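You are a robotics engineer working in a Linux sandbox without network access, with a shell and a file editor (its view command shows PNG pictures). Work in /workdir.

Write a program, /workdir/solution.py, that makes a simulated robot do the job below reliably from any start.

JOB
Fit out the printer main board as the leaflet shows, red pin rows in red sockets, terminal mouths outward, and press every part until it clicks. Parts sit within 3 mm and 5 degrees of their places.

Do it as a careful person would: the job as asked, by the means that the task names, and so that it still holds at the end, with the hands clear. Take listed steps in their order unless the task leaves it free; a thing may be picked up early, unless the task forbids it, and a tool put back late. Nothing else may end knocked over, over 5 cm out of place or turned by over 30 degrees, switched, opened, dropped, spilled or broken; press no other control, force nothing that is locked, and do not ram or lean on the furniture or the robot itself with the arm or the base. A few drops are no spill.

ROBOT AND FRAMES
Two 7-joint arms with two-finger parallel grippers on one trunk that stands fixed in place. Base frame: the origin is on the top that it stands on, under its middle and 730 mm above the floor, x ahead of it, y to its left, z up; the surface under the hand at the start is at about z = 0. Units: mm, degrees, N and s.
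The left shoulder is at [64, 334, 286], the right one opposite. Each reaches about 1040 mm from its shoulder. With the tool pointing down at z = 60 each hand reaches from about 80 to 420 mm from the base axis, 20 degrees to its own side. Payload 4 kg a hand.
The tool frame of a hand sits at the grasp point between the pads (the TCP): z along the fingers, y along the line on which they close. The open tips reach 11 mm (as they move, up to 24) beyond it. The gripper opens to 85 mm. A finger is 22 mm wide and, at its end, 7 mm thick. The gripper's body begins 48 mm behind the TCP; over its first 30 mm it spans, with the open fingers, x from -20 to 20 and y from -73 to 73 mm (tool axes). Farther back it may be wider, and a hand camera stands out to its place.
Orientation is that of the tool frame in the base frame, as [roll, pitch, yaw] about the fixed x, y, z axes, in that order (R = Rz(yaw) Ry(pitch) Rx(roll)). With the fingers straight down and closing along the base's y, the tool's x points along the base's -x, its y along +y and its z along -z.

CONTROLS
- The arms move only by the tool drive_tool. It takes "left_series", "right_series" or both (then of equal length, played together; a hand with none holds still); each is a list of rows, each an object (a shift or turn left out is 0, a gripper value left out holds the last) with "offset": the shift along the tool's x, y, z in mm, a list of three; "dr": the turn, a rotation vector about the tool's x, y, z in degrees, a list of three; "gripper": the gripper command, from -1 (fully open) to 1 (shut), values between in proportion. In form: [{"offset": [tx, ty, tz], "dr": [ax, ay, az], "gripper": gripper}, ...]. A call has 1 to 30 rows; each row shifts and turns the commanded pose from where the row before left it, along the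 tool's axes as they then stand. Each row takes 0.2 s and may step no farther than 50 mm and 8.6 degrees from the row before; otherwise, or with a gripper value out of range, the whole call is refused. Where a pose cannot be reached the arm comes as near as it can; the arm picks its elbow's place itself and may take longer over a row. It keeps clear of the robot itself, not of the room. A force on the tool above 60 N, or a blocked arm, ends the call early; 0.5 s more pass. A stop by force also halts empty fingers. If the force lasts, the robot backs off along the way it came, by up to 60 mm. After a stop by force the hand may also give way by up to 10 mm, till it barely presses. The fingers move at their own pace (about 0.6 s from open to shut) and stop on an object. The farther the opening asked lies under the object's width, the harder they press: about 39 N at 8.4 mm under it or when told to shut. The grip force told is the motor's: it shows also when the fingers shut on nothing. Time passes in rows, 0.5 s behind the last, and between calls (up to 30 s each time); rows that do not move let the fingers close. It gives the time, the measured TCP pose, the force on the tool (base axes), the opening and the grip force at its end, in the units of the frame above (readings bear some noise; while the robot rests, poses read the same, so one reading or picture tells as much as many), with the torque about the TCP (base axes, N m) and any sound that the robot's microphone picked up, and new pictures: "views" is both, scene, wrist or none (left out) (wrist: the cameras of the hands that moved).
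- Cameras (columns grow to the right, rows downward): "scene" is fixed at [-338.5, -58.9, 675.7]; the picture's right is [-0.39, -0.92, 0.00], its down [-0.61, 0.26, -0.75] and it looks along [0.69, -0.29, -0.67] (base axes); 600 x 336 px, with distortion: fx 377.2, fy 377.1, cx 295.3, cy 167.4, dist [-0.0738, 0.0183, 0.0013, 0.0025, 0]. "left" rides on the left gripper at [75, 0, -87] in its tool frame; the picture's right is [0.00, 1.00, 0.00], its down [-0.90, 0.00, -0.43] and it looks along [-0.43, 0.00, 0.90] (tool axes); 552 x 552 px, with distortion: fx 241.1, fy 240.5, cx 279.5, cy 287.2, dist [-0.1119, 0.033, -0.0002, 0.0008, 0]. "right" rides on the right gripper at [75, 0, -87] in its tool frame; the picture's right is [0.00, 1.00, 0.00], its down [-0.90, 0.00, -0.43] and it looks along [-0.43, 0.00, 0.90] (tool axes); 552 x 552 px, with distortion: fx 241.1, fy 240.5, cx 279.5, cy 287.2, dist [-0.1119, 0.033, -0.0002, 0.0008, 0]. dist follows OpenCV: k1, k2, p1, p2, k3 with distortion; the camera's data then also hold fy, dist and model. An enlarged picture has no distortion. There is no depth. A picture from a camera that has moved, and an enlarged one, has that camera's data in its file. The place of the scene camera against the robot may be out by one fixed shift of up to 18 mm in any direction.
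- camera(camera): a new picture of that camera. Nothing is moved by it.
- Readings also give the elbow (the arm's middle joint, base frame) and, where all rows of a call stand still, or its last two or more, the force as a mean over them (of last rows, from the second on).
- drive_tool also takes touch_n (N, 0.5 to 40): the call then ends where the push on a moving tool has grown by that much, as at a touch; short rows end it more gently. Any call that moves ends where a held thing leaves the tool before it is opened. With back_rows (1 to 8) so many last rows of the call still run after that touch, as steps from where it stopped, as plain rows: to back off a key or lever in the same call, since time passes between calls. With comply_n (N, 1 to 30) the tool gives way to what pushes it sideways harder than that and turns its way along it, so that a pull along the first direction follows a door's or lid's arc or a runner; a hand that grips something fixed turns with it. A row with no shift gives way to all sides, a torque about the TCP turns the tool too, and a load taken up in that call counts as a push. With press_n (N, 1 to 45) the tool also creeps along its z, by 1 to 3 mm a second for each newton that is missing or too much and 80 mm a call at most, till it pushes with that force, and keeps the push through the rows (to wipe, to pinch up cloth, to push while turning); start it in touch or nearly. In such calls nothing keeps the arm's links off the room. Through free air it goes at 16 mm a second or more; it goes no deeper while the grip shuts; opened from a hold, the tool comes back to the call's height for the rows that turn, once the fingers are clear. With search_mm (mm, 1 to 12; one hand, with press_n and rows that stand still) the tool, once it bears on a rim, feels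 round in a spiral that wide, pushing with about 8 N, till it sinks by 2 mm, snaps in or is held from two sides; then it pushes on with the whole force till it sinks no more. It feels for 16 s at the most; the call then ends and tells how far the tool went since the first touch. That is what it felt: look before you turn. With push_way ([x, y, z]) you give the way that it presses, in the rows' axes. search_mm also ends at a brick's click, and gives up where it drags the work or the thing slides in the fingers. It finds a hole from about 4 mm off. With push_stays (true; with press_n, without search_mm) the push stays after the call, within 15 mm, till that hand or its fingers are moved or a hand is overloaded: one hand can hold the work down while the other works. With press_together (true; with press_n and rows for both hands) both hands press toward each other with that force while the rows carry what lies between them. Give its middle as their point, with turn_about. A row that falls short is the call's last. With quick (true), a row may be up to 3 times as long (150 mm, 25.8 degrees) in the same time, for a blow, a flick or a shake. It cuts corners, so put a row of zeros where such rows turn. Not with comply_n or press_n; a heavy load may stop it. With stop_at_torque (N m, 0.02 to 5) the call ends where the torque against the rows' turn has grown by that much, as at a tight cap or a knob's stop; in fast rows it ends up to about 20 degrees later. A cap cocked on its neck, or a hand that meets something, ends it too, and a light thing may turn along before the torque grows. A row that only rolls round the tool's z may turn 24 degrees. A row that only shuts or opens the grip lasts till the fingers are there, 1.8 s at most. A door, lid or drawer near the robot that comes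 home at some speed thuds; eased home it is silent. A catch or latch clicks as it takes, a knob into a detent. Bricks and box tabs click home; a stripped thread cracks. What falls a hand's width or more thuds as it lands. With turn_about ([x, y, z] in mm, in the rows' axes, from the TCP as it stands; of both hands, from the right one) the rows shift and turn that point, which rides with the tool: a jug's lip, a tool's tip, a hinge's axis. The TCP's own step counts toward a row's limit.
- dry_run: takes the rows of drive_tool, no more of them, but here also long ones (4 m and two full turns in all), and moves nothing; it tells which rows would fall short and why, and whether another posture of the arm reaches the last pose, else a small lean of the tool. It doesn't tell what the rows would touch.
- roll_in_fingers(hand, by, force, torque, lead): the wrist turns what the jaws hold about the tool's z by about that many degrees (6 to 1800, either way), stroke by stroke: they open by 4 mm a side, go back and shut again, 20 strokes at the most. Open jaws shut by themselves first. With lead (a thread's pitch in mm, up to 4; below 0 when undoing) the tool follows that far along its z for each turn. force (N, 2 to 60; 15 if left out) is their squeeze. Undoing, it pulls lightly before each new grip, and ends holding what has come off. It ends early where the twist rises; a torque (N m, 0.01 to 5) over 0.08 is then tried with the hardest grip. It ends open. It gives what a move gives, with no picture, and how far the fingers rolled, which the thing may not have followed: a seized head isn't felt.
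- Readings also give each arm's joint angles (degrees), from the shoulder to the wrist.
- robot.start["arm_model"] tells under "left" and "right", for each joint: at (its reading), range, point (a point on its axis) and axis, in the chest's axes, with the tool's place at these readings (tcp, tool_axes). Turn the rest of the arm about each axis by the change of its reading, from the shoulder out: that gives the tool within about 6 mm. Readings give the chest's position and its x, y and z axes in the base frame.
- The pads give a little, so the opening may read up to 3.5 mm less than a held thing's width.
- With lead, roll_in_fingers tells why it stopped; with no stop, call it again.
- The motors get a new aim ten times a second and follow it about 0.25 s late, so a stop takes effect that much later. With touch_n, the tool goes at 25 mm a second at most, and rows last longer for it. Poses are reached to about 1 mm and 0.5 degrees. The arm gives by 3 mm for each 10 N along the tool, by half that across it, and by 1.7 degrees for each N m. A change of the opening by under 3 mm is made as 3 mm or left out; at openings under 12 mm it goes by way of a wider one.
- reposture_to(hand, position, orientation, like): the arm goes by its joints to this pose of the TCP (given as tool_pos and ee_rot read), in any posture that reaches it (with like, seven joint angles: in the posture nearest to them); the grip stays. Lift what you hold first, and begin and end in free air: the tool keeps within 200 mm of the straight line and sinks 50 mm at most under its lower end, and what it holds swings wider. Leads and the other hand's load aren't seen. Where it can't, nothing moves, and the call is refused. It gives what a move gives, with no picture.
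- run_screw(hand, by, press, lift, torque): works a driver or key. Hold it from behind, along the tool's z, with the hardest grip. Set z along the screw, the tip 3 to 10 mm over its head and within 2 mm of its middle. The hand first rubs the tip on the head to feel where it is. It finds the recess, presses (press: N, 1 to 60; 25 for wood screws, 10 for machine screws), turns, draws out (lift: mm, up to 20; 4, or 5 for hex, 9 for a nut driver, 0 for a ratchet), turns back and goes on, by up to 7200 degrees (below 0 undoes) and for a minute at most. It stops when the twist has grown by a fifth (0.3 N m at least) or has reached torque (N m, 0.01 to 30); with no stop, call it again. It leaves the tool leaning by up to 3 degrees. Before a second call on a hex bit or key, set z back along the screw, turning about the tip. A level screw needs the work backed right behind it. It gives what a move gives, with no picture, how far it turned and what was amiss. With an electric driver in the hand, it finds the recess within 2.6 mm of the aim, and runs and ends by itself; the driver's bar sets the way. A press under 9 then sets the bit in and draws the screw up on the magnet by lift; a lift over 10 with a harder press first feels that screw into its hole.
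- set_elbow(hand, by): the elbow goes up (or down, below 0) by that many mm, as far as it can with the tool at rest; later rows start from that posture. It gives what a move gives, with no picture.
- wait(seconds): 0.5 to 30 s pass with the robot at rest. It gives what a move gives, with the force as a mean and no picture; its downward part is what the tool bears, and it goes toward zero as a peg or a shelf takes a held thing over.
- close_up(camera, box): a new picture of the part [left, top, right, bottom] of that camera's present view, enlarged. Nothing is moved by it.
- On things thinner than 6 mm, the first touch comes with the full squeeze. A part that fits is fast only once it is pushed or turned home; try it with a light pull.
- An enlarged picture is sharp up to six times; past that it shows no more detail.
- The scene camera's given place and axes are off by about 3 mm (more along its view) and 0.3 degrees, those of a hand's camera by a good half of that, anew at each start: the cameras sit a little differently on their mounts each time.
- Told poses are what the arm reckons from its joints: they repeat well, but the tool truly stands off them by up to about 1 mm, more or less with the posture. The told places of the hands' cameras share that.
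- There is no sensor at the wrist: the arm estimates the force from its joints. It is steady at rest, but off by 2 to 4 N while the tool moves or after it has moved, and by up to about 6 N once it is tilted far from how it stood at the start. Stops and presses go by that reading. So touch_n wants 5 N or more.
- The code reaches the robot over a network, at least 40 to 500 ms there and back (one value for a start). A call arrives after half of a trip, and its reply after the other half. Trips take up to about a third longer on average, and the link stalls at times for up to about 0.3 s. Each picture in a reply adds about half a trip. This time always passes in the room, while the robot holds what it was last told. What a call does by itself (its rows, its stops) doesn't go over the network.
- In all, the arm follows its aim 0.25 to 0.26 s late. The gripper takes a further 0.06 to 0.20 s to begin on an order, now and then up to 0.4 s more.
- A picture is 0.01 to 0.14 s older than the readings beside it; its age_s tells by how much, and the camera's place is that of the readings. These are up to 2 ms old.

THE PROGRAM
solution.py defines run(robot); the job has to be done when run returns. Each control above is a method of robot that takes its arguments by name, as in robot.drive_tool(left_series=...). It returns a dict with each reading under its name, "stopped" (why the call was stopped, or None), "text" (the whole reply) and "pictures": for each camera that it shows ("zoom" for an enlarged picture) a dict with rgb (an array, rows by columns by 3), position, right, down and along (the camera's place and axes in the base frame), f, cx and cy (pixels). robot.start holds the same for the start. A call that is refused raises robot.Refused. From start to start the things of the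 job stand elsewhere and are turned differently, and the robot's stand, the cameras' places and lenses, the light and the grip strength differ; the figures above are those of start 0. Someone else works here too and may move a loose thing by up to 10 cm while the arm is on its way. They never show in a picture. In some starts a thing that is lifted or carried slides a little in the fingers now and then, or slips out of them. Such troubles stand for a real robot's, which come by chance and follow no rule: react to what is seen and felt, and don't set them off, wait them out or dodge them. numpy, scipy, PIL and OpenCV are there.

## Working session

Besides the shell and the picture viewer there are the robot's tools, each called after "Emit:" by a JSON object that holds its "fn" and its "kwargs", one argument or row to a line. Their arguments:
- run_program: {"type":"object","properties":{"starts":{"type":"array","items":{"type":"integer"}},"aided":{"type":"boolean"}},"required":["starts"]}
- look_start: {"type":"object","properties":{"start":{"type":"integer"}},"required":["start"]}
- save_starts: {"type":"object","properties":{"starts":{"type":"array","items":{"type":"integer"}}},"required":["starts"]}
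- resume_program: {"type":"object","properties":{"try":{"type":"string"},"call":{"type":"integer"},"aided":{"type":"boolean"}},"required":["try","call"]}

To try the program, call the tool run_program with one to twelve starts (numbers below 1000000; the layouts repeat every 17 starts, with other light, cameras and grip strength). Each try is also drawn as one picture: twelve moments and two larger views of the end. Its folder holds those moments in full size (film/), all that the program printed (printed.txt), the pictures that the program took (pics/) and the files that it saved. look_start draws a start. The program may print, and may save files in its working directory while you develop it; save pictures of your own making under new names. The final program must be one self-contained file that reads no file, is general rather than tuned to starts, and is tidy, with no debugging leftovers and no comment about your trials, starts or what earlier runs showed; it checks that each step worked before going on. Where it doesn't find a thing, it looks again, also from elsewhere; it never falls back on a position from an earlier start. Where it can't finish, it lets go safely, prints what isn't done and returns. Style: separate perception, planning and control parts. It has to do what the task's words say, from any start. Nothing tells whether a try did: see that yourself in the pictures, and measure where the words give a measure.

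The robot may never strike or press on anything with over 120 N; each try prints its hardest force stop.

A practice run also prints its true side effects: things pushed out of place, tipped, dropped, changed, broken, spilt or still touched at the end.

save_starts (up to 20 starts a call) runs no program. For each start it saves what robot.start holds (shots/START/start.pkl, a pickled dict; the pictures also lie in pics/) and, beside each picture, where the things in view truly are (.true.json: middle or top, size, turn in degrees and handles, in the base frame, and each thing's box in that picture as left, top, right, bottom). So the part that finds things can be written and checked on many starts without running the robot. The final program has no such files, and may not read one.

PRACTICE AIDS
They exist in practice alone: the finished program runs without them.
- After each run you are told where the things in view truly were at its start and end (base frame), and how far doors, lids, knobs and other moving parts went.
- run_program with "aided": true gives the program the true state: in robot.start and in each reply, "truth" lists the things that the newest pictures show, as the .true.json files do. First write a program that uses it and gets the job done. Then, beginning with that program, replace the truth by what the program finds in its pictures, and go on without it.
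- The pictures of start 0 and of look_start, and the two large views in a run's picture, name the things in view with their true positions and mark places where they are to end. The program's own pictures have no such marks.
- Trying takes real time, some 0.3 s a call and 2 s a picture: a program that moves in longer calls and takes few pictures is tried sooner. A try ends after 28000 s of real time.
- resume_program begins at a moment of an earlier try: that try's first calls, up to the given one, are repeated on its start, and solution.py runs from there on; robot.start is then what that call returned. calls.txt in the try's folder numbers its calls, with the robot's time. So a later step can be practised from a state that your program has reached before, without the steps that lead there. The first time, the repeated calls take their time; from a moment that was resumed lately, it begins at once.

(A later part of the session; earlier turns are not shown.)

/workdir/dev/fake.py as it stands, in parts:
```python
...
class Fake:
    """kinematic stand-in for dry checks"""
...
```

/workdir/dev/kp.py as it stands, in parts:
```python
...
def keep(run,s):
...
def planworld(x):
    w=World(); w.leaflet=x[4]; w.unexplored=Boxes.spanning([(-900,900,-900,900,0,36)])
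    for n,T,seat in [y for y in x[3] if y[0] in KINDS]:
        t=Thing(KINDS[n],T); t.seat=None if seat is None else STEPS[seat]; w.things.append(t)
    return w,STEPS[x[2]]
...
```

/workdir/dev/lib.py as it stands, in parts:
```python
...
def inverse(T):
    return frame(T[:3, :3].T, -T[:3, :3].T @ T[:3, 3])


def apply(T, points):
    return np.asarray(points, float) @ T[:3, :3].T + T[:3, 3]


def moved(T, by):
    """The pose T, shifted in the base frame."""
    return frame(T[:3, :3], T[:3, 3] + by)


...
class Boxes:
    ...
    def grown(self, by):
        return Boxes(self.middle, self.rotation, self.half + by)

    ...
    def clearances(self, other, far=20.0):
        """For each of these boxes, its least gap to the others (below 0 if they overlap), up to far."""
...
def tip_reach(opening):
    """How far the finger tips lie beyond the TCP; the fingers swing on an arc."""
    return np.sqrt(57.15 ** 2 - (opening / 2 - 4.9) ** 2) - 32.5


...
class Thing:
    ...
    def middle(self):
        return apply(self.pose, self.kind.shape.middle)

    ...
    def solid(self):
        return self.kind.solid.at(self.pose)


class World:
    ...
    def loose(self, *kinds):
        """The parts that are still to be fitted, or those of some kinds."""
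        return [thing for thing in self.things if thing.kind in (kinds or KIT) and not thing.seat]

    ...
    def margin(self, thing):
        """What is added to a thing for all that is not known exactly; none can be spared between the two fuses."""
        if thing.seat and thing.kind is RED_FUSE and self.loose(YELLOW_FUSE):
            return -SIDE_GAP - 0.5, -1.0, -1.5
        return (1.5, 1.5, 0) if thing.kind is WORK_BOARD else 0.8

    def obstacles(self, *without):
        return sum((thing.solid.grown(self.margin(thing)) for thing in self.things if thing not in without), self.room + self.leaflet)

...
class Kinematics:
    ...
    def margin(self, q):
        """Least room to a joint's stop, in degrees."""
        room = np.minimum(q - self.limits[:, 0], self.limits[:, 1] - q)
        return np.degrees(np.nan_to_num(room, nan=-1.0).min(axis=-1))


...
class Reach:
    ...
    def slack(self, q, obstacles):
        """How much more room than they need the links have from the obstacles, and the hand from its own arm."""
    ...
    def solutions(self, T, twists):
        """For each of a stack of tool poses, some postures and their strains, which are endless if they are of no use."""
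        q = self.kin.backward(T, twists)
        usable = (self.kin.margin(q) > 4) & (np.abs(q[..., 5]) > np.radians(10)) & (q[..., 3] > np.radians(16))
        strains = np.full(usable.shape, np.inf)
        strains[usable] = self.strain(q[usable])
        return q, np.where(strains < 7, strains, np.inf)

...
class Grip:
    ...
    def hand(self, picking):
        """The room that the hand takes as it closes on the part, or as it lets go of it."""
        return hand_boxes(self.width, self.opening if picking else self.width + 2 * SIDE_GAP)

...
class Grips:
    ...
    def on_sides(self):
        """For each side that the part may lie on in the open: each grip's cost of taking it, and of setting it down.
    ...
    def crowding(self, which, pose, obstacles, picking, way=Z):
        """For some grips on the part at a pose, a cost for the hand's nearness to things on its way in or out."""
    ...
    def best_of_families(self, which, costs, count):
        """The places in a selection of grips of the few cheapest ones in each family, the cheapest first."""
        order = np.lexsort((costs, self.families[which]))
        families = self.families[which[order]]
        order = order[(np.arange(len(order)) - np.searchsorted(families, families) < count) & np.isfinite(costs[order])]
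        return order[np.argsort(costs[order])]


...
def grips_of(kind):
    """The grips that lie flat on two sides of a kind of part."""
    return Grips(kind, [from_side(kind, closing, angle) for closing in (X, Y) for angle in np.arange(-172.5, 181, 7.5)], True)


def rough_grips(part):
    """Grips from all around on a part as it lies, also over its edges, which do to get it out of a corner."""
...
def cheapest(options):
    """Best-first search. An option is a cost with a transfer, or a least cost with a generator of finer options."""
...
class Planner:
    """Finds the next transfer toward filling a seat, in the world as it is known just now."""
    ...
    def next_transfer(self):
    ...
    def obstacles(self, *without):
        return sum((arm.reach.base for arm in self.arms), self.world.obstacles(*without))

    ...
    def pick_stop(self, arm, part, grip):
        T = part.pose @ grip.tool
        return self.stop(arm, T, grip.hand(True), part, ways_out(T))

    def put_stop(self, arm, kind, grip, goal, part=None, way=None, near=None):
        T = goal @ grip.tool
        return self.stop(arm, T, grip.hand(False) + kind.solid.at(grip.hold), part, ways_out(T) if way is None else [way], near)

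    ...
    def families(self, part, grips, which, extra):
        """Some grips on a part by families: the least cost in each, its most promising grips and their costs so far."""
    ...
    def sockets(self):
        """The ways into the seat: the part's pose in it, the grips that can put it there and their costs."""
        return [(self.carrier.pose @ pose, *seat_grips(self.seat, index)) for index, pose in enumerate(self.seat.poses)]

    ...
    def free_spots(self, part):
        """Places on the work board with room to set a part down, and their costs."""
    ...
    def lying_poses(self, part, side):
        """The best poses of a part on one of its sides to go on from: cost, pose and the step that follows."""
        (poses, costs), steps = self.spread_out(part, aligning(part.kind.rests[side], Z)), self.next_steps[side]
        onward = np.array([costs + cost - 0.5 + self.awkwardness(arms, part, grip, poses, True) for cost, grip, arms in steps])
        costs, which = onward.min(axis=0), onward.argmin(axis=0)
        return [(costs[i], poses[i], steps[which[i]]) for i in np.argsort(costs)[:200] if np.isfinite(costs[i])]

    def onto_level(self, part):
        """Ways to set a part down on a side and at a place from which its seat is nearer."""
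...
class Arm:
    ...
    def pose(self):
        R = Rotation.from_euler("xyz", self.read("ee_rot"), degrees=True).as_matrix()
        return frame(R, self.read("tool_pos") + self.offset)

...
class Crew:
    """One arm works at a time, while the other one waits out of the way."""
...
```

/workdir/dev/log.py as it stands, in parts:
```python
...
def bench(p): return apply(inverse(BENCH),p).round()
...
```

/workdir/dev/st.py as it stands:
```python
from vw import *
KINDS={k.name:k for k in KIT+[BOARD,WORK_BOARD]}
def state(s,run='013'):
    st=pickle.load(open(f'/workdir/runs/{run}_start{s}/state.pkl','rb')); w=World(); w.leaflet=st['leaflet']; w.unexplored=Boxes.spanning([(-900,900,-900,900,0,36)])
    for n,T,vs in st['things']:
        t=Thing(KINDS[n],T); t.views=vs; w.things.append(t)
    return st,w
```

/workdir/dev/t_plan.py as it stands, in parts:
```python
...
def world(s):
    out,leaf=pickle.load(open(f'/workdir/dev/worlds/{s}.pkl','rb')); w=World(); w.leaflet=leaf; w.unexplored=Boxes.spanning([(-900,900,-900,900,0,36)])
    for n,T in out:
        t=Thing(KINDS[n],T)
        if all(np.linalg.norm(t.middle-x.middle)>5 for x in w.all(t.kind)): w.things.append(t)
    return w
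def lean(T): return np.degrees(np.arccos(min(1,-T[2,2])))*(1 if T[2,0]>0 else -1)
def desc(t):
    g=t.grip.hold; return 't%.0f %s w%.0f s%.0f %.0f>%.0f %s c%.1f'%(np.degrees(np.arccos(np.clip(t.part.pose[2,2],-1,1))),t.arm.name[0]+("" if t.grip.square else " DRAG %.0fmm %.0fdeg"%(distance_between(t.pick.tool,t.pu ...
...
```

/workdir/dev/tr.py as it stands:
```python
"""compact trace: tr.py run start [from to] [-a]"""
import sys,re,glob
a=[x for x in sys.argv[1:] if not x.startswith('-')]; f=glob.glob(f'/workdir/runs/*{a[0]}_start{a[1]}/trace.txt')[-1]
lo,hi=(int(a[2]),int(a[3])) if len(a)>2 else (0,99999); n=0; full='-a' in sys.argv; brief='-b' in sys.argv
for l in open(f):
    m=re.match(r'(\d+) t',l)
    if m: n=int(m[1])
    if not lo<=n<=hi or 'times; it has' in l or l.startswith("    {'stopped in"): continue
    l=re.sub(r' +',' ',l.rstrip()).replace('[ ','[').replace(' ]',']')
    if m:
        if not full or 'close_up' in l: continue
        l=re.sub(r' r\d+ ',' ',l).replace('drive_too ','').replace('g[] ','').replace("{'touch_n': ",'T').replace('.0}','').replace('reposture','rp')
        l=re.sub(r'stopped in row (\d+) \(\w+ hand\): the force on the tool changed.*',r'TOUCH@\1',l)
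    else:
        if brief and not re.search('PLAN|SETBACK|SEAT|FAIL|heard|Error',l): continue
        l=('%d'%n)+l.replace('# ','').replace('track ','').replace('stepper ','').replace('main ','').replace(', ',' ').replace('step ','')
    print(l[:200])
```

View /workdir/dev/o.png

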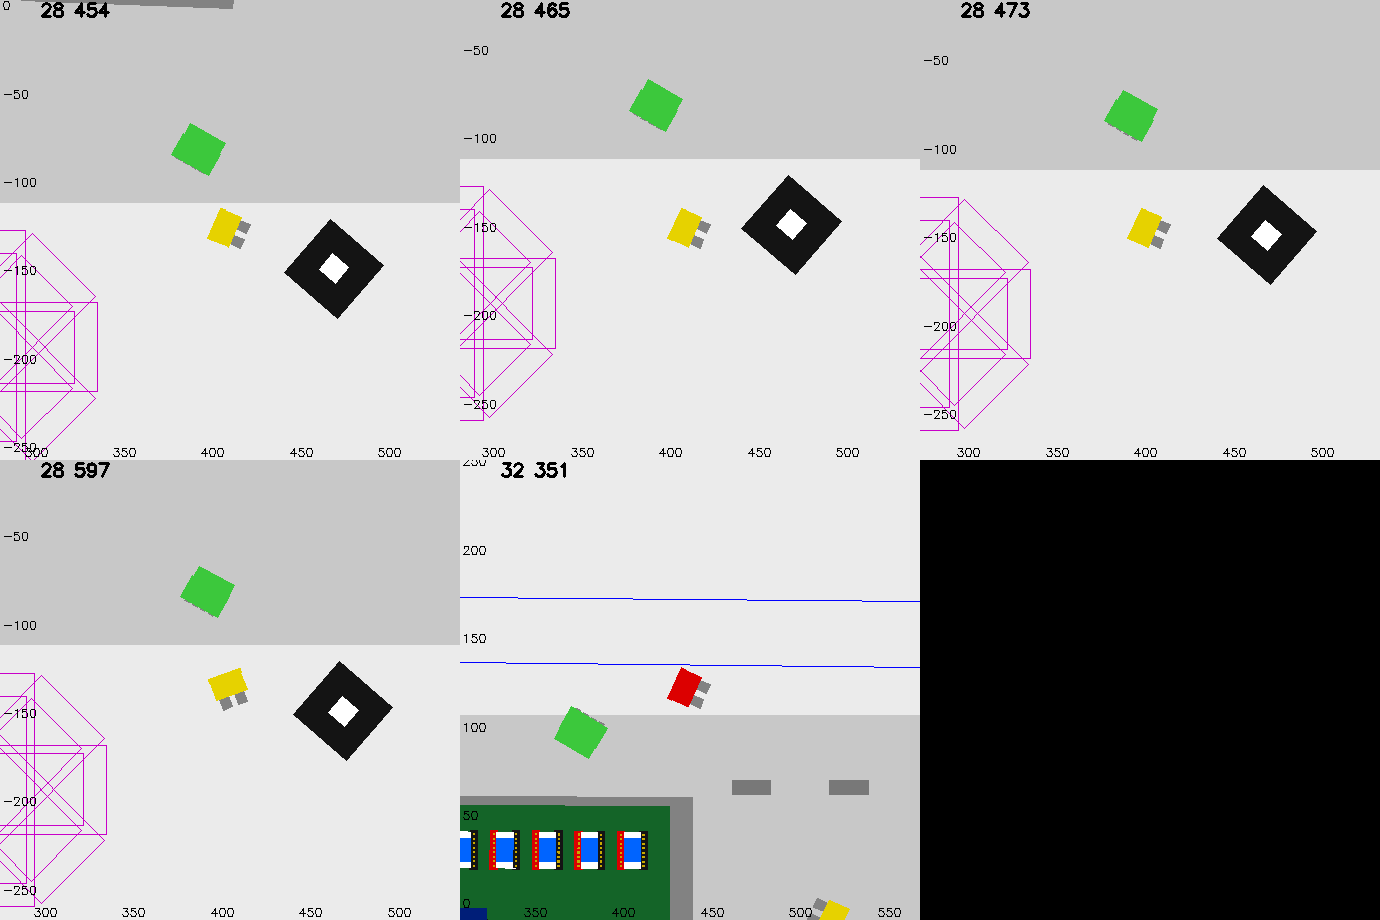

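```bash
cd /workdir/dev; export OMP_NUM_THREADS=1; cat > t44.py <<'E'
from top import *
from kp import keep,planworld
np.set_printoptions(precision=1,suppress=True,linewidth=170)
K=keep('023',28)
for n in (465,597):
    x=[x for x in K if x[0]==n and x[1]=='plan'][0]; w,seat=planworld(x); p=w.loose(seat.kind)[0]; c=Crew(Fake(11),w); P=Planner(c,seat); g=grips_of(p.kind)
    for label,g in (('square',g),('rough',rough_grips(p))):
      cnt=0
      for least,which,costs in P.families(p,g,g.every,0):
        a=g.crowding(which,p.pose,P.obstacles(p),True); i=(costs+a).argmin()
        if not np.isfinite((costs+a)[i]): continue
        gr=g[which[i]]; T=p.pose@gr.tool; line=[]
        for arm in P.arms:
            q,st=arm.reach.solutions(T,TWISTS); ok=np.isfinite(st)
            sl=arm.reach.slack(q[ok],c.obstacles(arm,p)).max() if ok.any() else np.nan
            hb=gr.hand(True).at(T).clearances(c.obstacles(arm,p),30).min()
            line.append('%s n%d slack %.0f hand %.1f %s'%(arm.name[0],ok.sum(),sl,hb,bool(P.pick_stop(arm,p,gr))))
        cnt+=1
        if label=='square' or 'True' in str(line): print(n,label,'w%.0f lean %.0f yaw %.0f c %.1f %.1f'%(gr.width,lean(T),np.degrees(np.arctan2(*(BENCH[:3,:3].T@T[:3,0])[1::-1])),costs[i],a[i]),line)
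      print(label,cnt)
E
python3 t44.py | head -70
```

```text
465 square w19 lean 56 yaw 157 c 6.0 1.5 ['l n0 slack nan hand 0.5 False', 'r n51 slack 126 hand 0.5 True']
465 square w19 lean 48 yaw 157 c 6.2 1.3 ['l n0 slack nan hand 0.4 False', 'r n55 slack 122 hand 0.4 True']
465 square w19 lean -41 yaw -23 c 5.5 1.4 ['l n0 slack nan hand 0.4 False', 'r n55 slack 146 hand 0.4 True']
465 square w19 lean 41 yaw 157 c 5.5 1.4 ['l n0 slack nan hand 0.4 False', 'r n55 slack 113 hand 0.4 True']
465 square w19 lean -33 yaw -23 c 6.0 1.4 ['l n0 slack nan hand 0.3 False', 'r n53 slack 132 hand 0.3 True']
465 square w19 lean 33 yaw 157 c 6.0 1.4 ['l n0 slack nan hand 0.3 False', 'r n53 slack 102 hand 0.3 True']
465 square w19 lean -26 yaw -23 c 5.8 1.0 ['l n0 slack nan hand 0.9 False', 'r n24 slack 104 hand 0.9 True']
465 square w19 lean 26 yaw 157 c 5.8 1.0 ['l n0 slack nan hand 0.9 False', 'r n24 slack 87 hand 0.9 True']
465 square w19 lean -18 yaw -23 c 3.8 1.2 ['l n0 slack nan hand 0.5 False', 'r n0 slack nan hand 0.5 False']
465 square w19 lean 18 yaw 157 c 3.8 1.2 ['l n0 slack nan hand 0.5 False', 'r n0 slack nan hand 0.5 False']
465 square w19 lean -11 yaw -23 c 2.5 1.1 ['l n0 slack nan hand 0.6 False', 'r n0 slack nan hand 0.6 False']
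465 square w19 lean 11 yaw 157 c 6.6 1.2 ['l n0 slack nan hand 0.5 False', 'r n0 slack nan hand 0.5 False']
465 square w19 lean -3 yaw -23 c 1.3 1.3 ['l n0 slack nan hand 0.4 False', 'r n0 slack nan hand 0.4 False']
465 square w19 lean 4 yaw -23 c 1.6 1.0 ['l n49 slack -9 hand 1.0 False', 'r n0 slack nan hand 1.0 False']
square 14
rough 4
597 square w19 lean 56 yaw 110 c 6.0 1.6 ['l n0 slack nan hand 0.5 False', 'r n47 slack 106 hand 0.5 True']
597 square w19 lean 48 yaw 110 c 8.1 1.0 ['l n0 slack nan hand 0.9 False', 'r n51 slack 96 hand 0.9 True']
597 square w19 lean -41 yaw -70 c 7.3 1.2 ['l n0 slack nan hand 0.6 False', 'r n0 slack nan hand 0.6 False']
597 square w19 lean 41 yaw 110 c 7.3 1.2 ['l n0 slack nan hand 0.6 False', 'r n0 slack nan hand 0.6 False']
597 square w19 lean -33 yaw -70 c 6.0 1.4 ['l n0 slack nan hand 0.3 False', 'r n0 slack nan hand 0.3 False']
597 square w19 lean 33 yaw 110 c 6.0 1.4 ['l n0 slack nan hand 0.3 False', 'r n0 slack nan hand 0.3 False']
597 square w19 lean -18 yaw -70 c 4.6 1.4 ['l n0 slack nan hand 0.5 False', 'r n0 slack nan hand 0.5 False']
597 square w19 lean 18 yaw 110 c 4.6 1.4 ['l n0 slack nan hand 0.5 False', 'r n0 slack nan hand 0.5 False']
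597 square w19 lean -11 yaw -70 c 2.5 1.5 ['l n0 slack nan hand 0.6 False', 'r n0 slack nan hand 0.6 False']
597 square w19 lean 11 yaw 110 c 2.5 1.5 ['l n0 slack nan hand 0.6 False', 'r n0 slack nan hand 0.6 False']
597 square w19 lean -3 yaw -70 c 2.3 0.9 ['l n0 slack nan hand 1.1 False', 'r n0 slack nan hand 1.1 False']
597 square w19 lean 3 yaw 110 c 2.3 0.9 ['l n0 slack nan hand 1.1 False', 'r n0 slack nan hand 1.1 False']
597 square w19 lean 4 yaw -70 c 1.6 1.0 ['l n64 slack 13 hand 1.0 False', 'r n0 slack nan hand 1.0 False']
597 square w19 lean -4 yaw 110 c 1.6 1.0 ['l n64 slack 13 hand 1.0 False', 'r n0 slack nan hand 1.0 False']
597 square w19 lean 12 yaw -70 c 2.2 1.3 ['l n66 slack 29 hand 0.4 False', 'r n0 slack nan hand 0.4 False']
597 square w19 lean -12 yaw 110 c 2.2 1.3 ['l n66 slack 29 hand 0.4 False', 'r n0 slack nan hand 0.4 False']
597 square w19 lean 19 yaw -70 c 3.2 1.3 ['l n63 slack 49 hand 0.5 True', 'r n0 slack nan hand 0.5 False']
597 square w19 lean -19 yaw 110 c 3.2 1.3 ['l n63 slack 49 hand 0.5 True', 'r n0 slack nan hand 0.5 False']
597 square w19 lean 27 yaw -70 c 4.5 1.2 ['l n64 slack 75 hand 0.7 True', 'r n0 slack nan hand 0.7 False']
597 square w19 lean -27 yaw 110 c 4.5 1.2 ['l n64 slack 75 hand 0.7 True', 'r n0 slack nan hand 0.7 False']
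597 square w19 lean 34 yaw -70 c 5.5 1.3 ['l n60 slack 102 hand 0.4 True', 'r n0 slack nan hand 0.4 False']
597 square w19 lean -34 yaw 110 c 5.5 1.3 ['l n60 slack 102 hand 0.4 True', 'r n0 slack nan hand 0.4 False']
597 square w19 lean 42 yaw -70 c 4.7 1.8 ['l n60 slack 107 hand 0.5 True', 'r n35 slack 90 hand 0.5 True']
597 square w19 lean 49 yaw -70 c 8.0 1.8 ['l n56 slack 97 hand 0.5 True', 'r n45 slack 97 hand 0.5 True']
square 24
rough 6
```

```bash
cd /workdir/dev; export OMP_NUM_THREADS=1; cat > t45.py <<'E'
from top import *
from kp import keep,planworld
np.set_printoptions(precision=1,suppress=True,linewidth=170)
K=keep('023',28)
for n in (465,597):
    x=[x for x in K if x[0]==n and x[1]=='plan'][0]; w,seat=planworld(x); p=w.loose(seat.kind)[0]; c=Crew(Fake(11),w); P=Planner(c,seat)
    print('steps',[[(round(s[0],1),[a.name for a in s[2]]) for s in st] for st in P.next_steps])
    car=P.carried; cnt=[0]
    def carried(t):
        r=list(car(t)); cnt[0]+=1
        if cnt[0]<6: print(desc(t),bool(r),np.degrees(t.pick.posture),np.degrees(t.put.posture))
        yield from r
    P.carried=carried
    pk=P.pick_stop
    def pick(arm,part,grip):
        r=pk(arm,part,grip); st.append(bool(r)); return r
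    st=[]; P.pick_stop=pick
    t=cheapest([(0,P.onto_level(p))]); print(n,t and desc(t),cnt,len(st),sum(st),[len(P.lying_poses(p,s)) for s in (0,1)],len(P.free_spots(p)[0]))
    t=Planner(c,seat).next_transfer(); print('full',desc(t))
E
python3 t45.py | head -70
```

```text
steps [[], []]Traceback (most recent call last):
  File "/workdir/dev/t45.py", line 18, in <module>
    t=cheapest([(0,P.onto_level(p))]); print(n,t and desc(t),cnt,len(st),sum(st),[len(P.lying_poses(p,s)) for s in (0,1)],len(P.free_spots(p)[0]))
                                                                                      ~~~~~~~~~~~~~^^^^^
  File "/workdir/dev/lib.py", line 1958, in lying_poses
    costs, which = onward.min(axis=0), onward.argmin(axis=0)
                   ~~~~~~~~~~^^^^^^^^
    return umr_minimum(a, axis, None, out, keepdims, initial, where)
ValueError: zero-size array to reduction operation minimum which has no identity
```

```bash
cd /workdir/dev; export OMP_NUM_THREADS=1; cat > t46.py <<'E'
from top import *
from kp import keep,planworld
np.set_printoptions(precision=2,suppress=True,linewidth=190)
def show_last(s,w,seat):
    c=Crew(Fake(s),w); P=Planner(c,seat); g=grips_of(seat.kind)
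    for side,(taking,_,_) in enumerate(g.on_sides):
      for k,(goal,which,costs) in enumerate(P.sockets()):
        costs=costs+g.costs[which]+taking[which]
        few=g.best_of_families(which,costs,12); W=which[few]; C=costs[few]
        a=g.crowding(W,goal,P.obstacles(P.carrier),False,goal[:3,2]); b=g.crowding(W,goal,P.carrier.solid,False,goal[:3,2])
        for fam in np.unique(g.families[W]):
            m=np.nonzero(g.families[W]==fam)[0]; i=m[np.argmin((C+np.minimum(a,99)+np.minimum(b,99))[m])]; gr=g[W[i]]; T=goal@gr.tool
            names=[(t.kind.name,gr.hand(False).at(T).clearances(t.solid.grown(w.margin(t)),5)) for t in w.things if t is not P.carrier]
            near=[(n[:6],r.min().round(2),r.argmin()) for n,r in names if r.min()<2]
            print(side,k,'n',len(m),'w%.0f s%.0f lean %.0f'%(gr.width,g.slants[W[i]],lean(T)),'c %.1f %.1f %.1f'%(C[i],a[i],b[i]),apply(gr.tool,[(x,0,tip_reach(gr.width)) for x in (-11,11)])[:,1:].round(1).tolist(),near,[bool(P.put_stop(arm,seat.kind,gr,goal,way=goal[:3,2])) for arm in P.arms])
      break
K=keep('023',28)
x=[x for x in K if x[0]==465 and x[1]=='plan'][0]; w,seat=planworld(x); show_last(11,w,seat)
K=keep('023',17)
x=[x for x in K if x[1]=='plan' and x[2]==7][0]; w,seat=planworld(x); show_last(0,w,seat)
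E
python3 t46.py
```

```text
0 0 n 1 w19 s22 lean -23 c 15.5 inf 0.7 [[1.0, 15.9], [-19.3, 7.5]] [('red fu', np.float64(1.0), np.int64(0))] [False, False]
0 1 n 1 w19 s22 lean -22 c 15.0 1.2 0.5 [[1.0, 15.9], [-19.3, 7.5]] [('red fu', np.float64(1.0), np.int64(1))] [False, False]
0 1 n 1 w19 s30 lean -30 c 15.1 1.2 0.6 [[1.0, 16.2], [-18.0, 5.2]] [('red fu', np.float64(1.0), np.int64(1))] [False, False]
0 1 n 1 w19 s38 lean -37 c 16.2 inf 0.8 [[1.2, 16.6], [-16.3, 3.2]] [('red fu', np.float64(1.0), np.int64(1))] [False, False]
0 1 n 1 w19 s45 lean 45 c 18.0 inf 1.5 [[-14.2, 1.5], [1.4, 17.0]] [('steppe', np.float64(-0.66), np.int64(0)), ('steppe', np.float64(0.65), np.int64(1)), ('red fu', np.float64(1.0), np.int64(0))] [False, False]
0 1 n 1 w19 s45 lean -45 c 18.0 inf 1.5 [[1.4, 17.0], [-14.2, 1.5]] [('steppe', np.float64(-0.66), np.int64(1)), ('steppe', np.float64(0.65), np.int64(0)), ('red fu', np.float64(1.0), np.int64(1))] [False, False]
0 0 n 1 w19 s22 lean -23 c 15.5 inf 0.7 [[1.0, 15.9], [-19.3, 7.5]] [('red fu', np.float64(1.0), np.int64(0))] [False, False]
0 1 n 1 w19 s22 lean -22 c 15.0 1.2 0.5 [[1.0, 15.9], [-19.3, 7.5]] [('red fu', np.float64(1.0), np.int64(1))] [True, True]
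0 1 n 1 w19 s30 lean -30 c 15.1 1.2 0.6 [[1.0, 16.2], [-18.0, 5.2]] [('red fu', np.float64(1.0), np.int64(1))] [True, True]
0 1 n 1 w19 s38 lean -37 c 16.2 1.2 0.8 [[1.2, 16.6], [-16.3, 3.2]] [('red fu', np.float64(1.0), np.int64(1))] [True, True]
0 1 n 1 w19 s45 lean 45 c 18.0 inf 1.5 [[-14.2, 1.5], [1.4, 17.0]] [('steppe', np.float64(-0.66), np.int64(0)), ('red fu', np.float64(1.0), np.int64(0)), ('steppe', np.float64(0.65), np.int64(1))] [True, True]
0 1 n 1 w19 s45 lean -45 c 18.0 inf 1.5 [[1.4, 17.0], [-14.2, 1.5]] [('steppe', np.float64(-0.66), np.int64(1)), ('red fu', np.float64(1.0), np.int64(1)), ('steppe', np.float64(0.65), np.int64(0))] [True, True]
```

```bash
cd /workdir/dev; export OMP_NUM_THREADS=1; cat > t47.py <<'E'
from top import *
from kp import keep,planworld
np.set_printoptions(precision=1,suppress=True,linewidth=190)
K=keep('023',28)
for n in (430,465):
  x=[x for x in K if x[0]==n and x[1]=='plan'][0]; w,seat=planworld(x); c=Crew(Fake(11),w); P=Planner(c,seat); g=grips_of(seat.kind)
  print('leaflet',w.leaflet.middle[0],bench(w.leaflet.middle[0]) if 0 else apply(inverse(BENCH),w.leaflet.middle[0]),'board',apply(inverse(BENCH),w.the(BOARD).pose[:3,3]), 'old',world(11).leaflet.middle[0])
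  for side,(taking,_,_) in enumerate(g.on_sides[:1]):
    for k,(goal,which,costs) in enumerate(P.sockets()):
        costs=costs+g.costs[which]+taking[which]
        few=g.best_of_families(which,costs,1)
        for i in few:
            gr=g[which[i]]; T=goal@gr.tool; H=gr.hand(False)
            line=[]
            for arm in P.arms:
                q,st=arm.reach.solutions(T,TWISTS); ok=np.isfinite(st)
                line.append('%s n%d slack %.0f %s'%(arm.name[0],ok.sum(),arm.reach.slack(q[ok],c.obstacles(arm)).max() if ok.any() else np.nan,bool(P.put_stop(arm,seat.kind,gr,goal,way=goal[:3,2]))))
            cl=H.at([moved(T,h*Z) for h in (0,20,40,60)]).clearances(w.leaflet,50).reshape(4,-1)
            print(k,'s%.0f lean %.0f c%.1f'%(g.slants[which[i]],lean(T),costs[i]),'toolz',BENCH[:3,:3].T@T[:3,2],cl.min(axis=1),cl[0].argmin(),line)
E
python3 t47.py; grep -n "leaflet" ../runs/023_start28/printed.txt | head -3
```

```text
leaflet [ 458.1 -102.5  124.4] [396.4 251.4 124.4] board [337.8  58.8  13. ] old [ 457.  -103.8  124.4]
0 s22 lean -22 c15.5 toolz [-0.  -0.4 -0.9] [-13.1  -3.1   6.9  16.9] 13 ['l n66 slack 54 False', 'r n57 slack 54 False']
1 s22 lean -23 c15.0 toolz [ 0.   0.4 -0.9] [50. 50. 50. 50.] 0 ['l n62 slack 7 True', 'r n0 slack nan False']
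1 s30 lean -30 c15.1 toolz [ 0.   0.5 -0.9] [50. 50. 50. 50.] 0 ['l n58 slack -26 False', 'r n0 slack nan False']
1 s38 lean -38 c16.2 toolz [ 0.   0.6 -0.8] [50. 50. 50. 50.] 0 ['l n56 slack -52 False', 'r n0 slack nan False']
1 s45 lean 45 c18.0 toolz [ 0.   0.7 -0.7] [50. 50. 50. 50.] 0 ['l n50 slack -68 False', 'r n0 slack nan False']
1 s45 lean -45 c18.0 toolz [ 0.   0.7 -0.7] [50. 50. 50. 50.] 0 ['l n50 slack -68 False', 'r n0 slack nan False']
leaflet [ 458.1 -102.5  124.4] [396.4 251.4 124.4] board [337.9  58.2  12.8] old [ 457.  -103.8  124.4]
0 s22 lean -23 c15.5 toolz [-0.  -0.4 -0.9] [-13.8  -3.8   6.2  16.2] 13 ['l n66 slack 53 False', 'r n55 slack 53 False']
1 s22 lean -22 c15.0 toolz [ 0.   0.4 -0.9] [50. 50. 50. 50.] 0 ['l n62 slack -1 False', 'r n0 slack nan False']
1 s30 lean -30 c15.1 toolz [ 0.   0.5 -0.9] [50. 50. 50. 50.] 0 ['l n58 slack -39 False', 'r n0 slack nan False']
1 s38 lean -37 c16.2 toolz [ 0.   0.6 -0.8] [50. 50. 50. 50.] 0 ['l n56 slack -68 False', 'r n0 slack nan False']
1 s45 lean 45 c18.0 toolz [ 0.   0.7 -0.7] [50. 50. 50. 50.] 0 ['l n50 slack -68 False', 'r n0 slack nan False']
1 s45 lean -45 c18.0 toolz [ 0.   0.7 -0.7] [50. 50. 50. 50.] 0 ['l n50 slack -68 False', 'r n0 slack nan False']
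```

```bash
cd /workdir; grep -c REFUSED runs/023_start*/trace.txt; grep -h REFUSED runs/023_start*/trace.txt | cut -c1-260 | sed 's/.*\] //' | sort | uniq -c | sort -rn | head; for s in 24 30 33; do echo == $s; python3 dev/tr.py 023 $s | grep " board m" | awk '{print}' | python3 -c "
import sys,re
for l in sys.stdin:
    v=[float(x) for x in re.findall(r'-?\d+\.\d*',l)]
    if 'FAIL' in l or max(map(abs,v[2:5]))>2 or abs(v[7])>1.5: print(l.rstrip()[:150])
"; done
```

```text
runs/023_start17/trace.txt:6
runs/023_start18/trace.txt:3
runs/023_start19/trace.txt:4
runs/023_start20/trace.txt:7
runs/023_start21/trace.txt:4
runs/023_start22/trace.txt:5
runs/023_start24/trace.txt:7
runs/023_start28/trace.txt:2
runs/023_start30/trace.txt:8
runs/023_start31/trace.txt:4
runs/023_start32/trace.txt:4
runs/023_start33/trace.txt:11
     65 it found no way there; nothing moved
== 24
== 30
739 board m 0.76 s 0.47 [-2.5 1.11 -0.01] [0.0 -0.0 -1.3] err [-0.12 -0.45 1.26] tilt 4/4 pre [2.37 -1.6 1.33] tilt 4/4
== 33
974 board m 0.76 s 0.52 [1.36 -3.42 -1.09] [-0.4 -0.1 0.3] err [-0.77 0.92 0.47] tilt 7/7 pre [-2.29 -2.32 1.15] tilt 7/7
1123 board m 0.86 s 0.42 [-1.45 2.44 0.43] [0.2 -0.4 0.3] err [0.06 0.63 1.6] tilt 7/7 pre [0.64 3.48 1.49] tilt 7/7
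1330 board m 0.60 s 0.13 FAIL [0.51 -2.04 -1.38] [-1.4 0.2 0.7] err [-5.7 -2.51 -0.61] tilt 9/7 pre [-6.43 -4.02 0.59] tilt 7/7
```

```bash
cd /workdir; python3 dev/tr.py 023 30 -b | grep -v "heard" | cut -c1-130 | sed -n 1,75p
```

```text
35 SETBACK the board is not where it seemed to be
139 PLAN driver driver t59 l w13 s60 -1>-48 [122 84] c14.3 [108. 125. 13.] 4s
162 PLAN driver driver t0 r w13 s8 -7>-6 board c5.4 [122. 84. 23.] 1s
183 SETBACK no free way for the right arm
183 SETBACK no free way for the right arm
190 SETBACK no free way for the right arm
190 SETBACK no free way for the right arm
190 PLAN driver driver t0 r w13 s15 15>13 board c4.9 [490. -210. 31.] 0s
208 SEAT driver True
208 PLAN driver driver t104 r w20 s45 59>-33 [542 3] c16.5 [311. -60. 19.] 3s
226 PLAN driver driver t0 r w13 s8 -7>-6 board c4.1 [542. 3. 23.] 0s
246 SEAT driver True
246 PLAN driver driver t104 l w20 s105 -1>-1 [330 88] c24.2 [321. 107. 19.] 2s
264 PLAN driver driver t104 l w20 s60 -44>54 [579 4] c15.3 [320. 83. 19.] 2s
282 PLAN driver driver t0 r w13 s8 7>6 board c3.8 [579. 5. 23.] 1s
305 SEAT driver True
305 PLAN driver driver t104 l ROUGH tl-0 w26 s102 -36>-36 [165 33] c37.0 [174. -140. 7.] 7s
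327 PLAN driver driver t104 l w20 s112 -8>-8 [310 61] c24.1 [159. 24. 19.] 2s
343 PLAN driver driver t104 r w20 s60 -44>54 [559 -36] c15.2 [300. 64. 19.] 3s
356 SETBACK a move of the right arm ended early: stopped (right hand): the held thing left the tool
359 SETBACK a move of the right arm ended early: stopped (right hand): the held thing left the tool
366 PLAN driver driver t104 l w20 s105 -1>-1 [328 91] c23.7 [406. 107. 19.] 2s
385 PLAN driver driver t104 l w13 s45 59>-45 [580 3] c14.9 [319. 83. 19.] 2s
403 PLAN driver driver t0 r w13 s0 0>4 board c3.4 [579. 3. 23.] 0s
425 SEAT driver True
425 PLAN driver driver t180 l ROUGH tl12 w26 s163 -17>-17 [260 24] c38.2 [199. -115. 11.] 4s
442 PLAN driver driver t180 l w15 s150 30>-43 [290 61] c23.3 [259. 23. 23.] 1s
461 PLAN driver driver t107 r w15 s53 55>-47 [581 2] c14.3 [299. 64. 21.] 2s
483 PLAN driver driver t0 r w13 s0 0>-4 board c3.2 [580. 3. 23.] 0s
505 SEAT driver True
505 PLAN radio module radio module t0 r w34 s0 -0>-4 board c4.9 [217. 87. 19.] 2s
530 SETBACK the radio module is not home in its seat
530 SETBACK the radio module is not home in its seat
536 PLAN radio module radio module t0 r w34 s0 0>4 board c5.9 [522. -249. 19.] 0s
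557 SEAT radio module True
557 PLAN red fuse red fuse t87 l w19 s82 4>-2 [388 -40] c26.3 [395. -41. 14.] 2s
575 PLAN red fuse red fuse t87 l w19 s38 49>-35 board c15.7 [380. -36. 14.] 1s
596 SEAT red fuse True
596 PLAN yellow fuse yellow fuse t87 l w19 s82 -4>2 [389 46] c26.5 [398. 54. 14.] 3s
611 PLAN yellow fuse yellow fuse t87 l w19 s38 49>-35 board c15.9 [380. 43. 14.] 0s
637 SEAT yellow fuse True
637 PLAN green terminal green terminal t90 r w24 s45 -45>45 [580 3] c10.4 [442. 78. 18.] 4s
658 PLAN green terminal green terminal t0 r w24 s0 0>-4 board c2.8 [581. 1. 23.] 0s
678 SEAT green terminal True
678 PLAN orange terminal orange terminal t90 r w14 s142 53>47 [370 -37] c21.8 [359. -127. 6.] 3s
695 PLAN orange terminal orange terminal t90 l w14 s45 45>-45 [580 3] c10.4 [360. -37. 18.] 2s
719 PLAN orange terminal orange terminal t0 r w13 s0 -0>-4 board c2.4 [580. 3. 23.] 0s
749 SEAT orange terminal True
749 PLAN fan bridge fan bridge t0 l w48 s8 8>1 [140 84] c11.2 [184. -65. 27.] 3s
767 PLAN fan bridge fan bridge t0 r w48 s0 0>-4 board c4.6 [140. 84. 17.] 1s
791 SEAT fan bridge True
791 PLAN fan fan t6 r w40 s8 -14>-11 ridge c4.0 [468. -55. 19.] 4s
802 SETBACK the fan has slid in the fingers
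810 SETBACK the fan has slid in the fingers
825 PLAN fan fan t0 r w40 s8 -7>-6 ridge c4.4 [469. -55. 19.] 2s
845 SEAT fan True
```

```bash
cd /workdir/runs; ls 023_start28/pics | head -8; ls 023_start28/pics | wc -l; cat 023_start28/pics/$(ls 023_start28/pics | grep json | sed -n 5p) | head -c 600; echo; sed -n 1,12p 023_start28/calls.txt | cut -c1-200; python3 ../dev/tr.py 023 28 0 40 -a | cut -c1-150
```

```text
000_left.json
000_left.png
000_right.json
000_right.png
000_scene.json
000_scene.png
007_zoom.json
007_zoom.png
316
{"position": [321.0, -442.0, 432.3], "right": [-0.7059, 0.7083, 0.0012], "down": [0.6396, 0.6367, 0.4306], "along": [0.3042, 0.3047, -0.9026], "f": 485.9, "cx": 23.0, "cy": 448.2, "age_s": 0.027}
1 2.0 s drive_tool
2 2.8 s drive_tool
3 6.5 s reposture_to
4 8.5 s reposture_to
5 10.6 s reposture_to
6 10.7 s close_up
7 10.8 s close_up
8 15.1 s reposture_to
9 16.9 s reposture_to
10 19.1 s reposture_to
11 22.2 s reposture_to
12 22.3 s close_up
1 t2.0 l 6 rows [165.18 14.09 -0.29] -> p[292.6 -24.6 360.8] F[-1.1 0.8 0.6] gap 85.1
2 t2.8 r 1 rows [0. 0. -17.] -> p[388.7 -469.4 335.4] F[0.1 -0.5 0.6] gap 85.1
3 t6.5 rp l -> p[261. 106.1 352.7] F[-0.6 -1.7 -1.5] gap 85.1
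4 t8.5 rp l -> p[249.9 149.9 349.4] F[-1.3 0.4 0.5] gap 85.1
5 t10.6 rp r -> p[374.3 -388.8 345.1] F[-0.5 -0.9 0.] gap 85.1
8 t15.1 rp r -> p[230. -670. 339.6] F[0. 2.1 -0.8] gap 85.1
9 t16.9 rp l -> p[267.6 115.1 348.7] F[-0.8 0. 0.8] gap 85.1
10 t19.1 rp l -> p[268.7 65.5 348.3] F[-1.1 0.3 0.4] gap 85.1
11 t22.2 rp l -> p[325. -184.1 344.1] F[-0.9 0.8 0.5] gap 85.1
13 t24.3 rp l -> p[226.1 -126.8 345.3] F[-1.5 0.6 0.3] gap 85.1
15 t25.9 rp l -> p[127.3 -141.2 345.7] F[-1.6 -0.7 1.7] gap 85.1
18 t32.7 rp l -> p[221.3 -214.9 175.3] F[-2.1 0.3 0.6] gap 85.1
19 t33.8 rp l -> p[252.1 -239.3 118.9] F[-1.5 -1.4 -0.5] gap 85.1
21 t40.6 rp l -> p[329.3 -229.5 153.6] F[-2.3 -0.4 -1.2] gap 85.1
23 t44.2 rp l -> p[283.8 -186.6 102.8] F[-0.8 -0.7 1.1] gap 85.1
25 t48.7 rp l -> p[185.8 -124.3 142.5] F[-0.1 -0.9 1.4] gap 85.1
26 rec board 4 [347. 43. 16.] m 0.75 s 0.58 True err [-0.42 -0.74 1.27] tilt 0/0
27 t66.4 rp l -> p[244.8 107.8 359.] F[-0.9 -0.6 -0.8] gap 85.1
28 t68.1 rp l -> p[250.3 151. 349.2] F[-0.8 -0.7 0.7] gap 85.1
29 t72.4 rp r -> p[291.9 -220.6 200.9] F[0.1 -1.7 0.] gap 85.1
30 t74.7 rp r -> p[312.5 -71.1 154.2] F[0.4 -1.1 0.6] gap 85.1
32 t81.4 rp r -> p[342.7 -257.6 147.4] F[3. 0.7 -0.7] gap 85.1
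34 t84.0 rp r -> p[317.1 -184. 98.1] F[0.1 -0.5 -0.1] gap 85.1
36 t92.9 rp r -> p[254.6 -219.3 131.6] F[-0.8 -0.5 -0.2] gap 85.1
38 t99.3 rp r -> p[171.9 -54.2 71.5] F[-0.4 -1.1 1.4] gap 85.1
40 t106.4 rp r -> p[174.9 -41.5 71.4] F[1. -1.5 -1.4] gap 85.1
```

View /workdir/runs/023_start28/film.png

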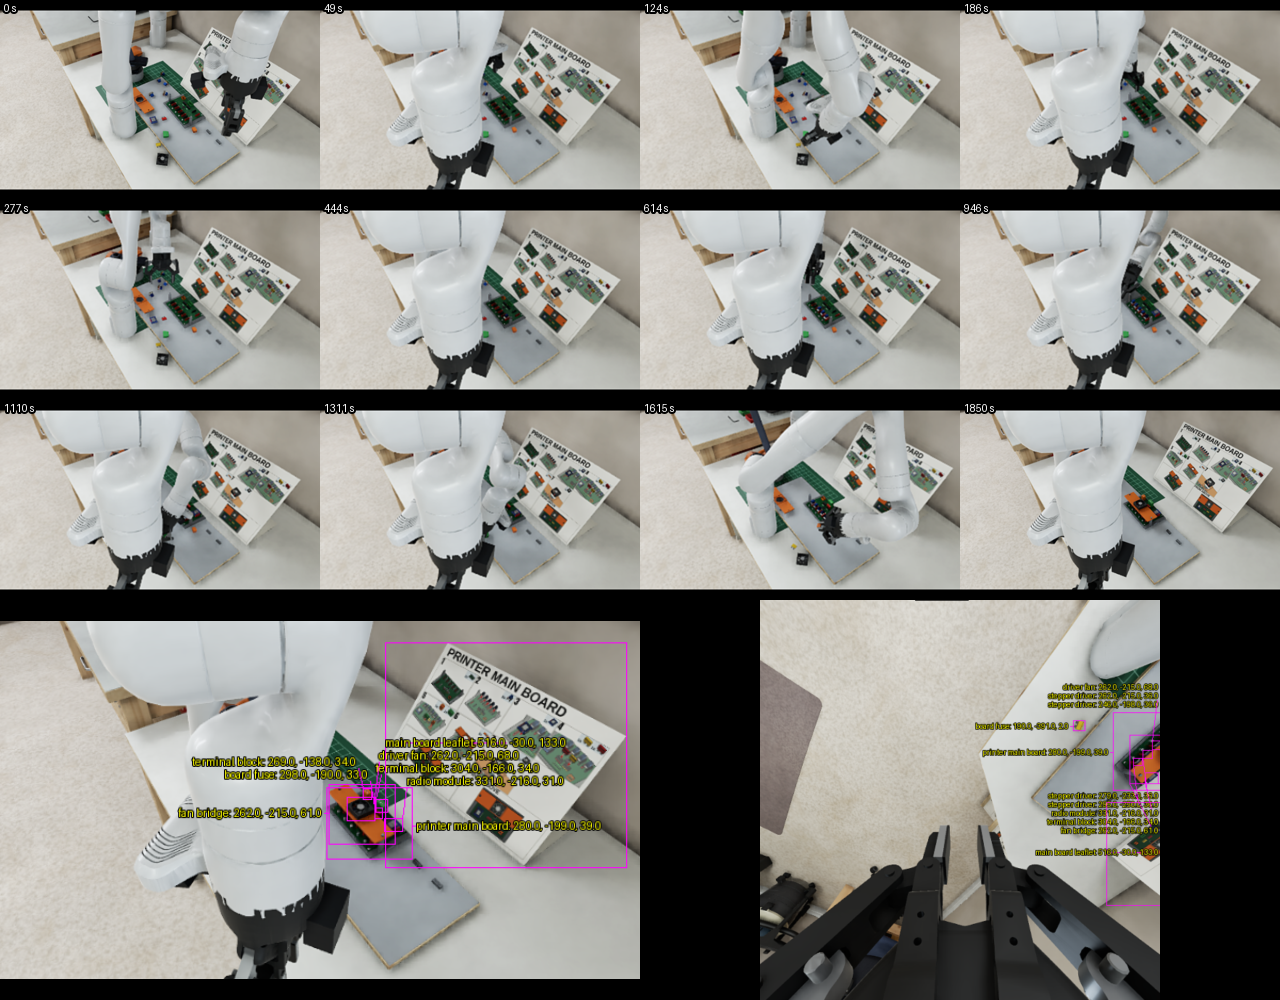

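```bash
cd /workdir; python3 dev/tr.py 023 33 -b | grep -v "heard" | cut -c1-130 | uniq | sed -n 1,75p; n=$(python3 dev/tr.py 023 33 -b | grep -m1 "left the tool" | cut -d' ' -f1); python3 dev/tr.py 023 33 $((n-8)) $((n+2)) -a | cut -c1-150
```

```text
106 PLAN driver driver t104 l w20 s68 -37>62 [320 80] c16.0 [267. 89. 19.] 6s
125 PLAN driver driver t0 r w13 s8 -7>-10 board c4.5 [320. 79. 23.] 1s
148 SEAT driver True
148 PLAN driver driver t104 l w20 s60 -44>54 [221 80] c16.4 [113. 34. 19.] 3s
168 PLAN driver driver t0 r w13 s15 -15>-17 board c5.1 [220. 79. 23.] 1s
190 SEAT driver True
190 PLAN driver driver t107 l w15 s128 20>20 [227 90] c25.7 [67. 130. 9.] 2s
210 PLAN driver driver t107 l w15 s68 -40>62 [320 80] c16.5 [221. 81. 21.] 2s
229 PLAN driver driver t0 r w13 s15 -15>-17 board c5.7 [320. 79. 23.] 1s
242 SETBACK a move of the right arm ended early: stopped (right hand): the held thing left the tool
245 SETBACK a move of the right arm ended early: stopped (right hand): the held thing left the tool
259 PLAN driver driver t104 l w20 s105 1>1 [229 89] c25.8 [148. 104. 19.] 1s
277 PLAN driver driver t104 l w20 s68 -37>62 [320 80] c16.8 [221. 80. 19.] 1s
296 PLAN driver driver t0 r w13 s15 15>17 board c5.6 [320. 79. 23.] 1s
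319 SEAT driver True
319 PLAN driver driver t104 l w20 s120 16>16 [206 91] c26.9 [153. 48. 19.] 1s
335 PLAN driver driver t104 l w20 s68 -37>62 [320 80] c17.9 [200. 81. 19.] 1s
352 PLAN driver driver t0 r w13 s23 -22>-24 board c6.2 [320. 80. 23.] 1s
375 SEAT driver True
417 SETBACK no driver shows
478 SETBACK no driver shows
539 SETBACK no driver shows
613 SETBACK no driver shows
694 SETBACK no driver shows
776 SETBACK no driver shows
848 SETBACK no driver shows
897 SETBACK no driver shows
897 SEAT driver False
897 PLAN radio module radio module t0 r w34 s15 -15>-17 board c5.6 [270. 21. 19.] 1s
925 SEAT radio module True
925 PLAN red fuse red fuse t87 r w19 s82 4>-2 [590 0] c27.4 [492. 34. 14.] 2s
940 PLAN red fuse red fuse t87 l w19 s23 64>-15 board c17.2 [581. 1. 14.] 0s
974 SEAT red fuse True
974 PLAN yellow fuse yellow fuse t87 l w19 s82 4>-2 [410 60] c26.8 [405. 67. 14.] 2s
988 PLAN yellow fuse yellow fuse t87 l w19 s23 64>-15 board c17.4 [400. 61. 14.] 1s
1020 SEAT yellow fuse True
1020 PLAN green terminal green terminal t90 r w24 s45 45>-45 [361 21] c11.5 [360. -38. 18.] 3s
1034 SETBACK a move of the right arm ended early: stopped (right hand): the held thing left the tool
1037 SETBACK a move of the right arm ended early: stopped (right hand): the held thing left the tool
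1044 PLAN green terminal green terminal t90 l w13 s90 0>-0 [371 2] c19.8 [360. -7. 24.] 2s
1062 PLAN green terminal green terminal t90 l w13 s45 45>-45 [361 1] c11.0 [361. 0. 24.] 2s
1070 SETBACK a move of the left arm ended early: stopped (left hand): the held thing left the tool
1073 SETBACK a move of the left arm ended early: stopped (left hand): the held thing left the tool
1084 PLAN green terminal green terminal t90 l w24 s45 45>-45 [361 -19] c11.2 [359. -25. 18.] 2s
1102 PLAN green terminal green terminal t0 l w24 s15 15>8 board c4.1 [361. -19. 23.] 1s
1123 SEAT green terminal True
1123 PLAN orange terminal orange terminal t133 r w13 s128 5>-38 [587 12] c22.9 [543. 119. 14.] 4s
1142 PLAN orange terminal orange terminal t90 l w13 s45 45>-45 [421 21] c13.0 [581. 22. 19.] 1s
1159 SETBACK there is no room to put the orange terminal as it is held
1170 SETBACK there is no room to put the orange terminal as it is held
1180 PLAN orange terminal orange terminal t90 l w13 s45 45>-45 [541 1] c12.8 [582. 23. 19.] 1s
1200 PLAN orange terminal orange terminal t0 l w14 s23 -22>-15 board c5.8 [542. -0. 23.] 1s
1227 SETBACK there is no room to press the orange terminal
1243 SETBACK there is no room to press the orange terminal
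1243 PLAN orange terminal orange terminal t8 l w14 s30 23>23 board c6.9 [394. -118. 34.] 1s
1266 SETBACK there is no room to press the orange terminal
1284 PLAN orange terminal orange terminal t9 r ROUGH tl12 w24 s43 -38>-38 [381 -37] c37.9 [396. -118. 34.] 3s
1301 PLAN orange terminal orange terminal t0 l w13 s0 0>-0 [381 -19] c10.8 [379. -43. 23.] 2s
1319 PLAN orange terminal orange terminal t0 l w14 s23 -22>-15 board c9.1 [382. -20. 23.] 2s
1330 board m 0.60 s 0.13 FAIL [0.51 -2.04 -1.38] [-1.4 0.2 0.7] err [-5.7 -2.51 -0.61] tilt 9/7 pre [-6.43 -4.02 0.59] tilt 7/7
1330 SETBACK the board is not where it was
1338 SETBACK the board is not where it was
1361 PLAN orange terminal orange terminal t0 l w13 s0 0>-0 [381 -19] c12.3 [384. -18. 23.] 1s
1376 PLAN orange terminal orange terminal t0 r w13 s30 -30>-30 board c7.4 [381. -19. 23.] 1s
1399 SEAT orange terminal True
1399 PLAN fan bridge fan bridge t0 l w48 s8 7>2 [181 41] c15.1 [184. -70. 26.] 2s
1417 PLAN fan bridge fan bridge t0 r w48 s15 -15>-15 board c7.1 [181. 42. 17.] 1s
1418 f.fill(seat); tr.say('SEAT',seat.kind.name,f.is_filled(seat))
1418 if time.time()-s.t0>s.limit: s.limit=1e9; raise TimeoutError('real time limit')
1418TimeoutError: real time limit
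234 t659.4 rp r -> p[282.6 -164.2 80.8] F[-0.3 -1.9 1.3] gap 26.8
235 driver m 0.88 s 0.85 [-0.2 0.71 0.09] [0.0 -0.1 -0.1] err [-0.13 -0.07 0.09] tilt 0/0 pre [-0.87 -0.16 0.] tilt 0/0
236 t660.5 r 1 rows [0.19 0.74 -0.16] T9 -> p[284.2 -163.7 81.3] F[-1.1 -1.4 0.7] gap 26.8
237 t662.7 r 8 rows [7.8 -0. 28.97] T9 -> p[284. -163.7 51.6] F[2. 0.1 4.6] gap 26.8
238 t663.7 r 1 rows [0 0 0] g[1.0] -> p[284. -163.7 51.6] F[2. -0.1 4.5] gap 12.7
239 t665.1 r 4 rows [-7.78 0. -28.89] -> p[283.9 -163.8 82.1] F[0.6 -0.1 -0.9] gap 12.7
240 t666.0 rp r -> p[282.6 -163.9 90.1] F[0.8 0. -0.3] gap 12.7
241 t670.9 rp r -> p[209.1 -377. 91.7] F[-1.1 0. 3.] gap 12.7
242 t673.0 rp r -> p[196.2 -423.4 93.5] F[0.1 -0.9 2.6] gap 0.0 stopped (right hand): the held thing left the tool; the commanded pose is now the meas
242 {'stopped (right hand)': 'the held thing left the tool; the commanded pose is now the measured one'}
242 SETBACK a move of the right arm ended early: stopped (right hand): the held thing left the tool
243 t673.8 r 1 rows [0 0 0] g[1.0] -> p[196.5 -423.3 93.5] F[0. -0.8 2.6] gap 0.0
243 {'heard': 'thud'}
244 t674.6 r 1 rows [0 0 0] g[1.0] -> p[196.5 -423.2 93.5] F[0.1 -1. 2.5] gap 0.0
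```

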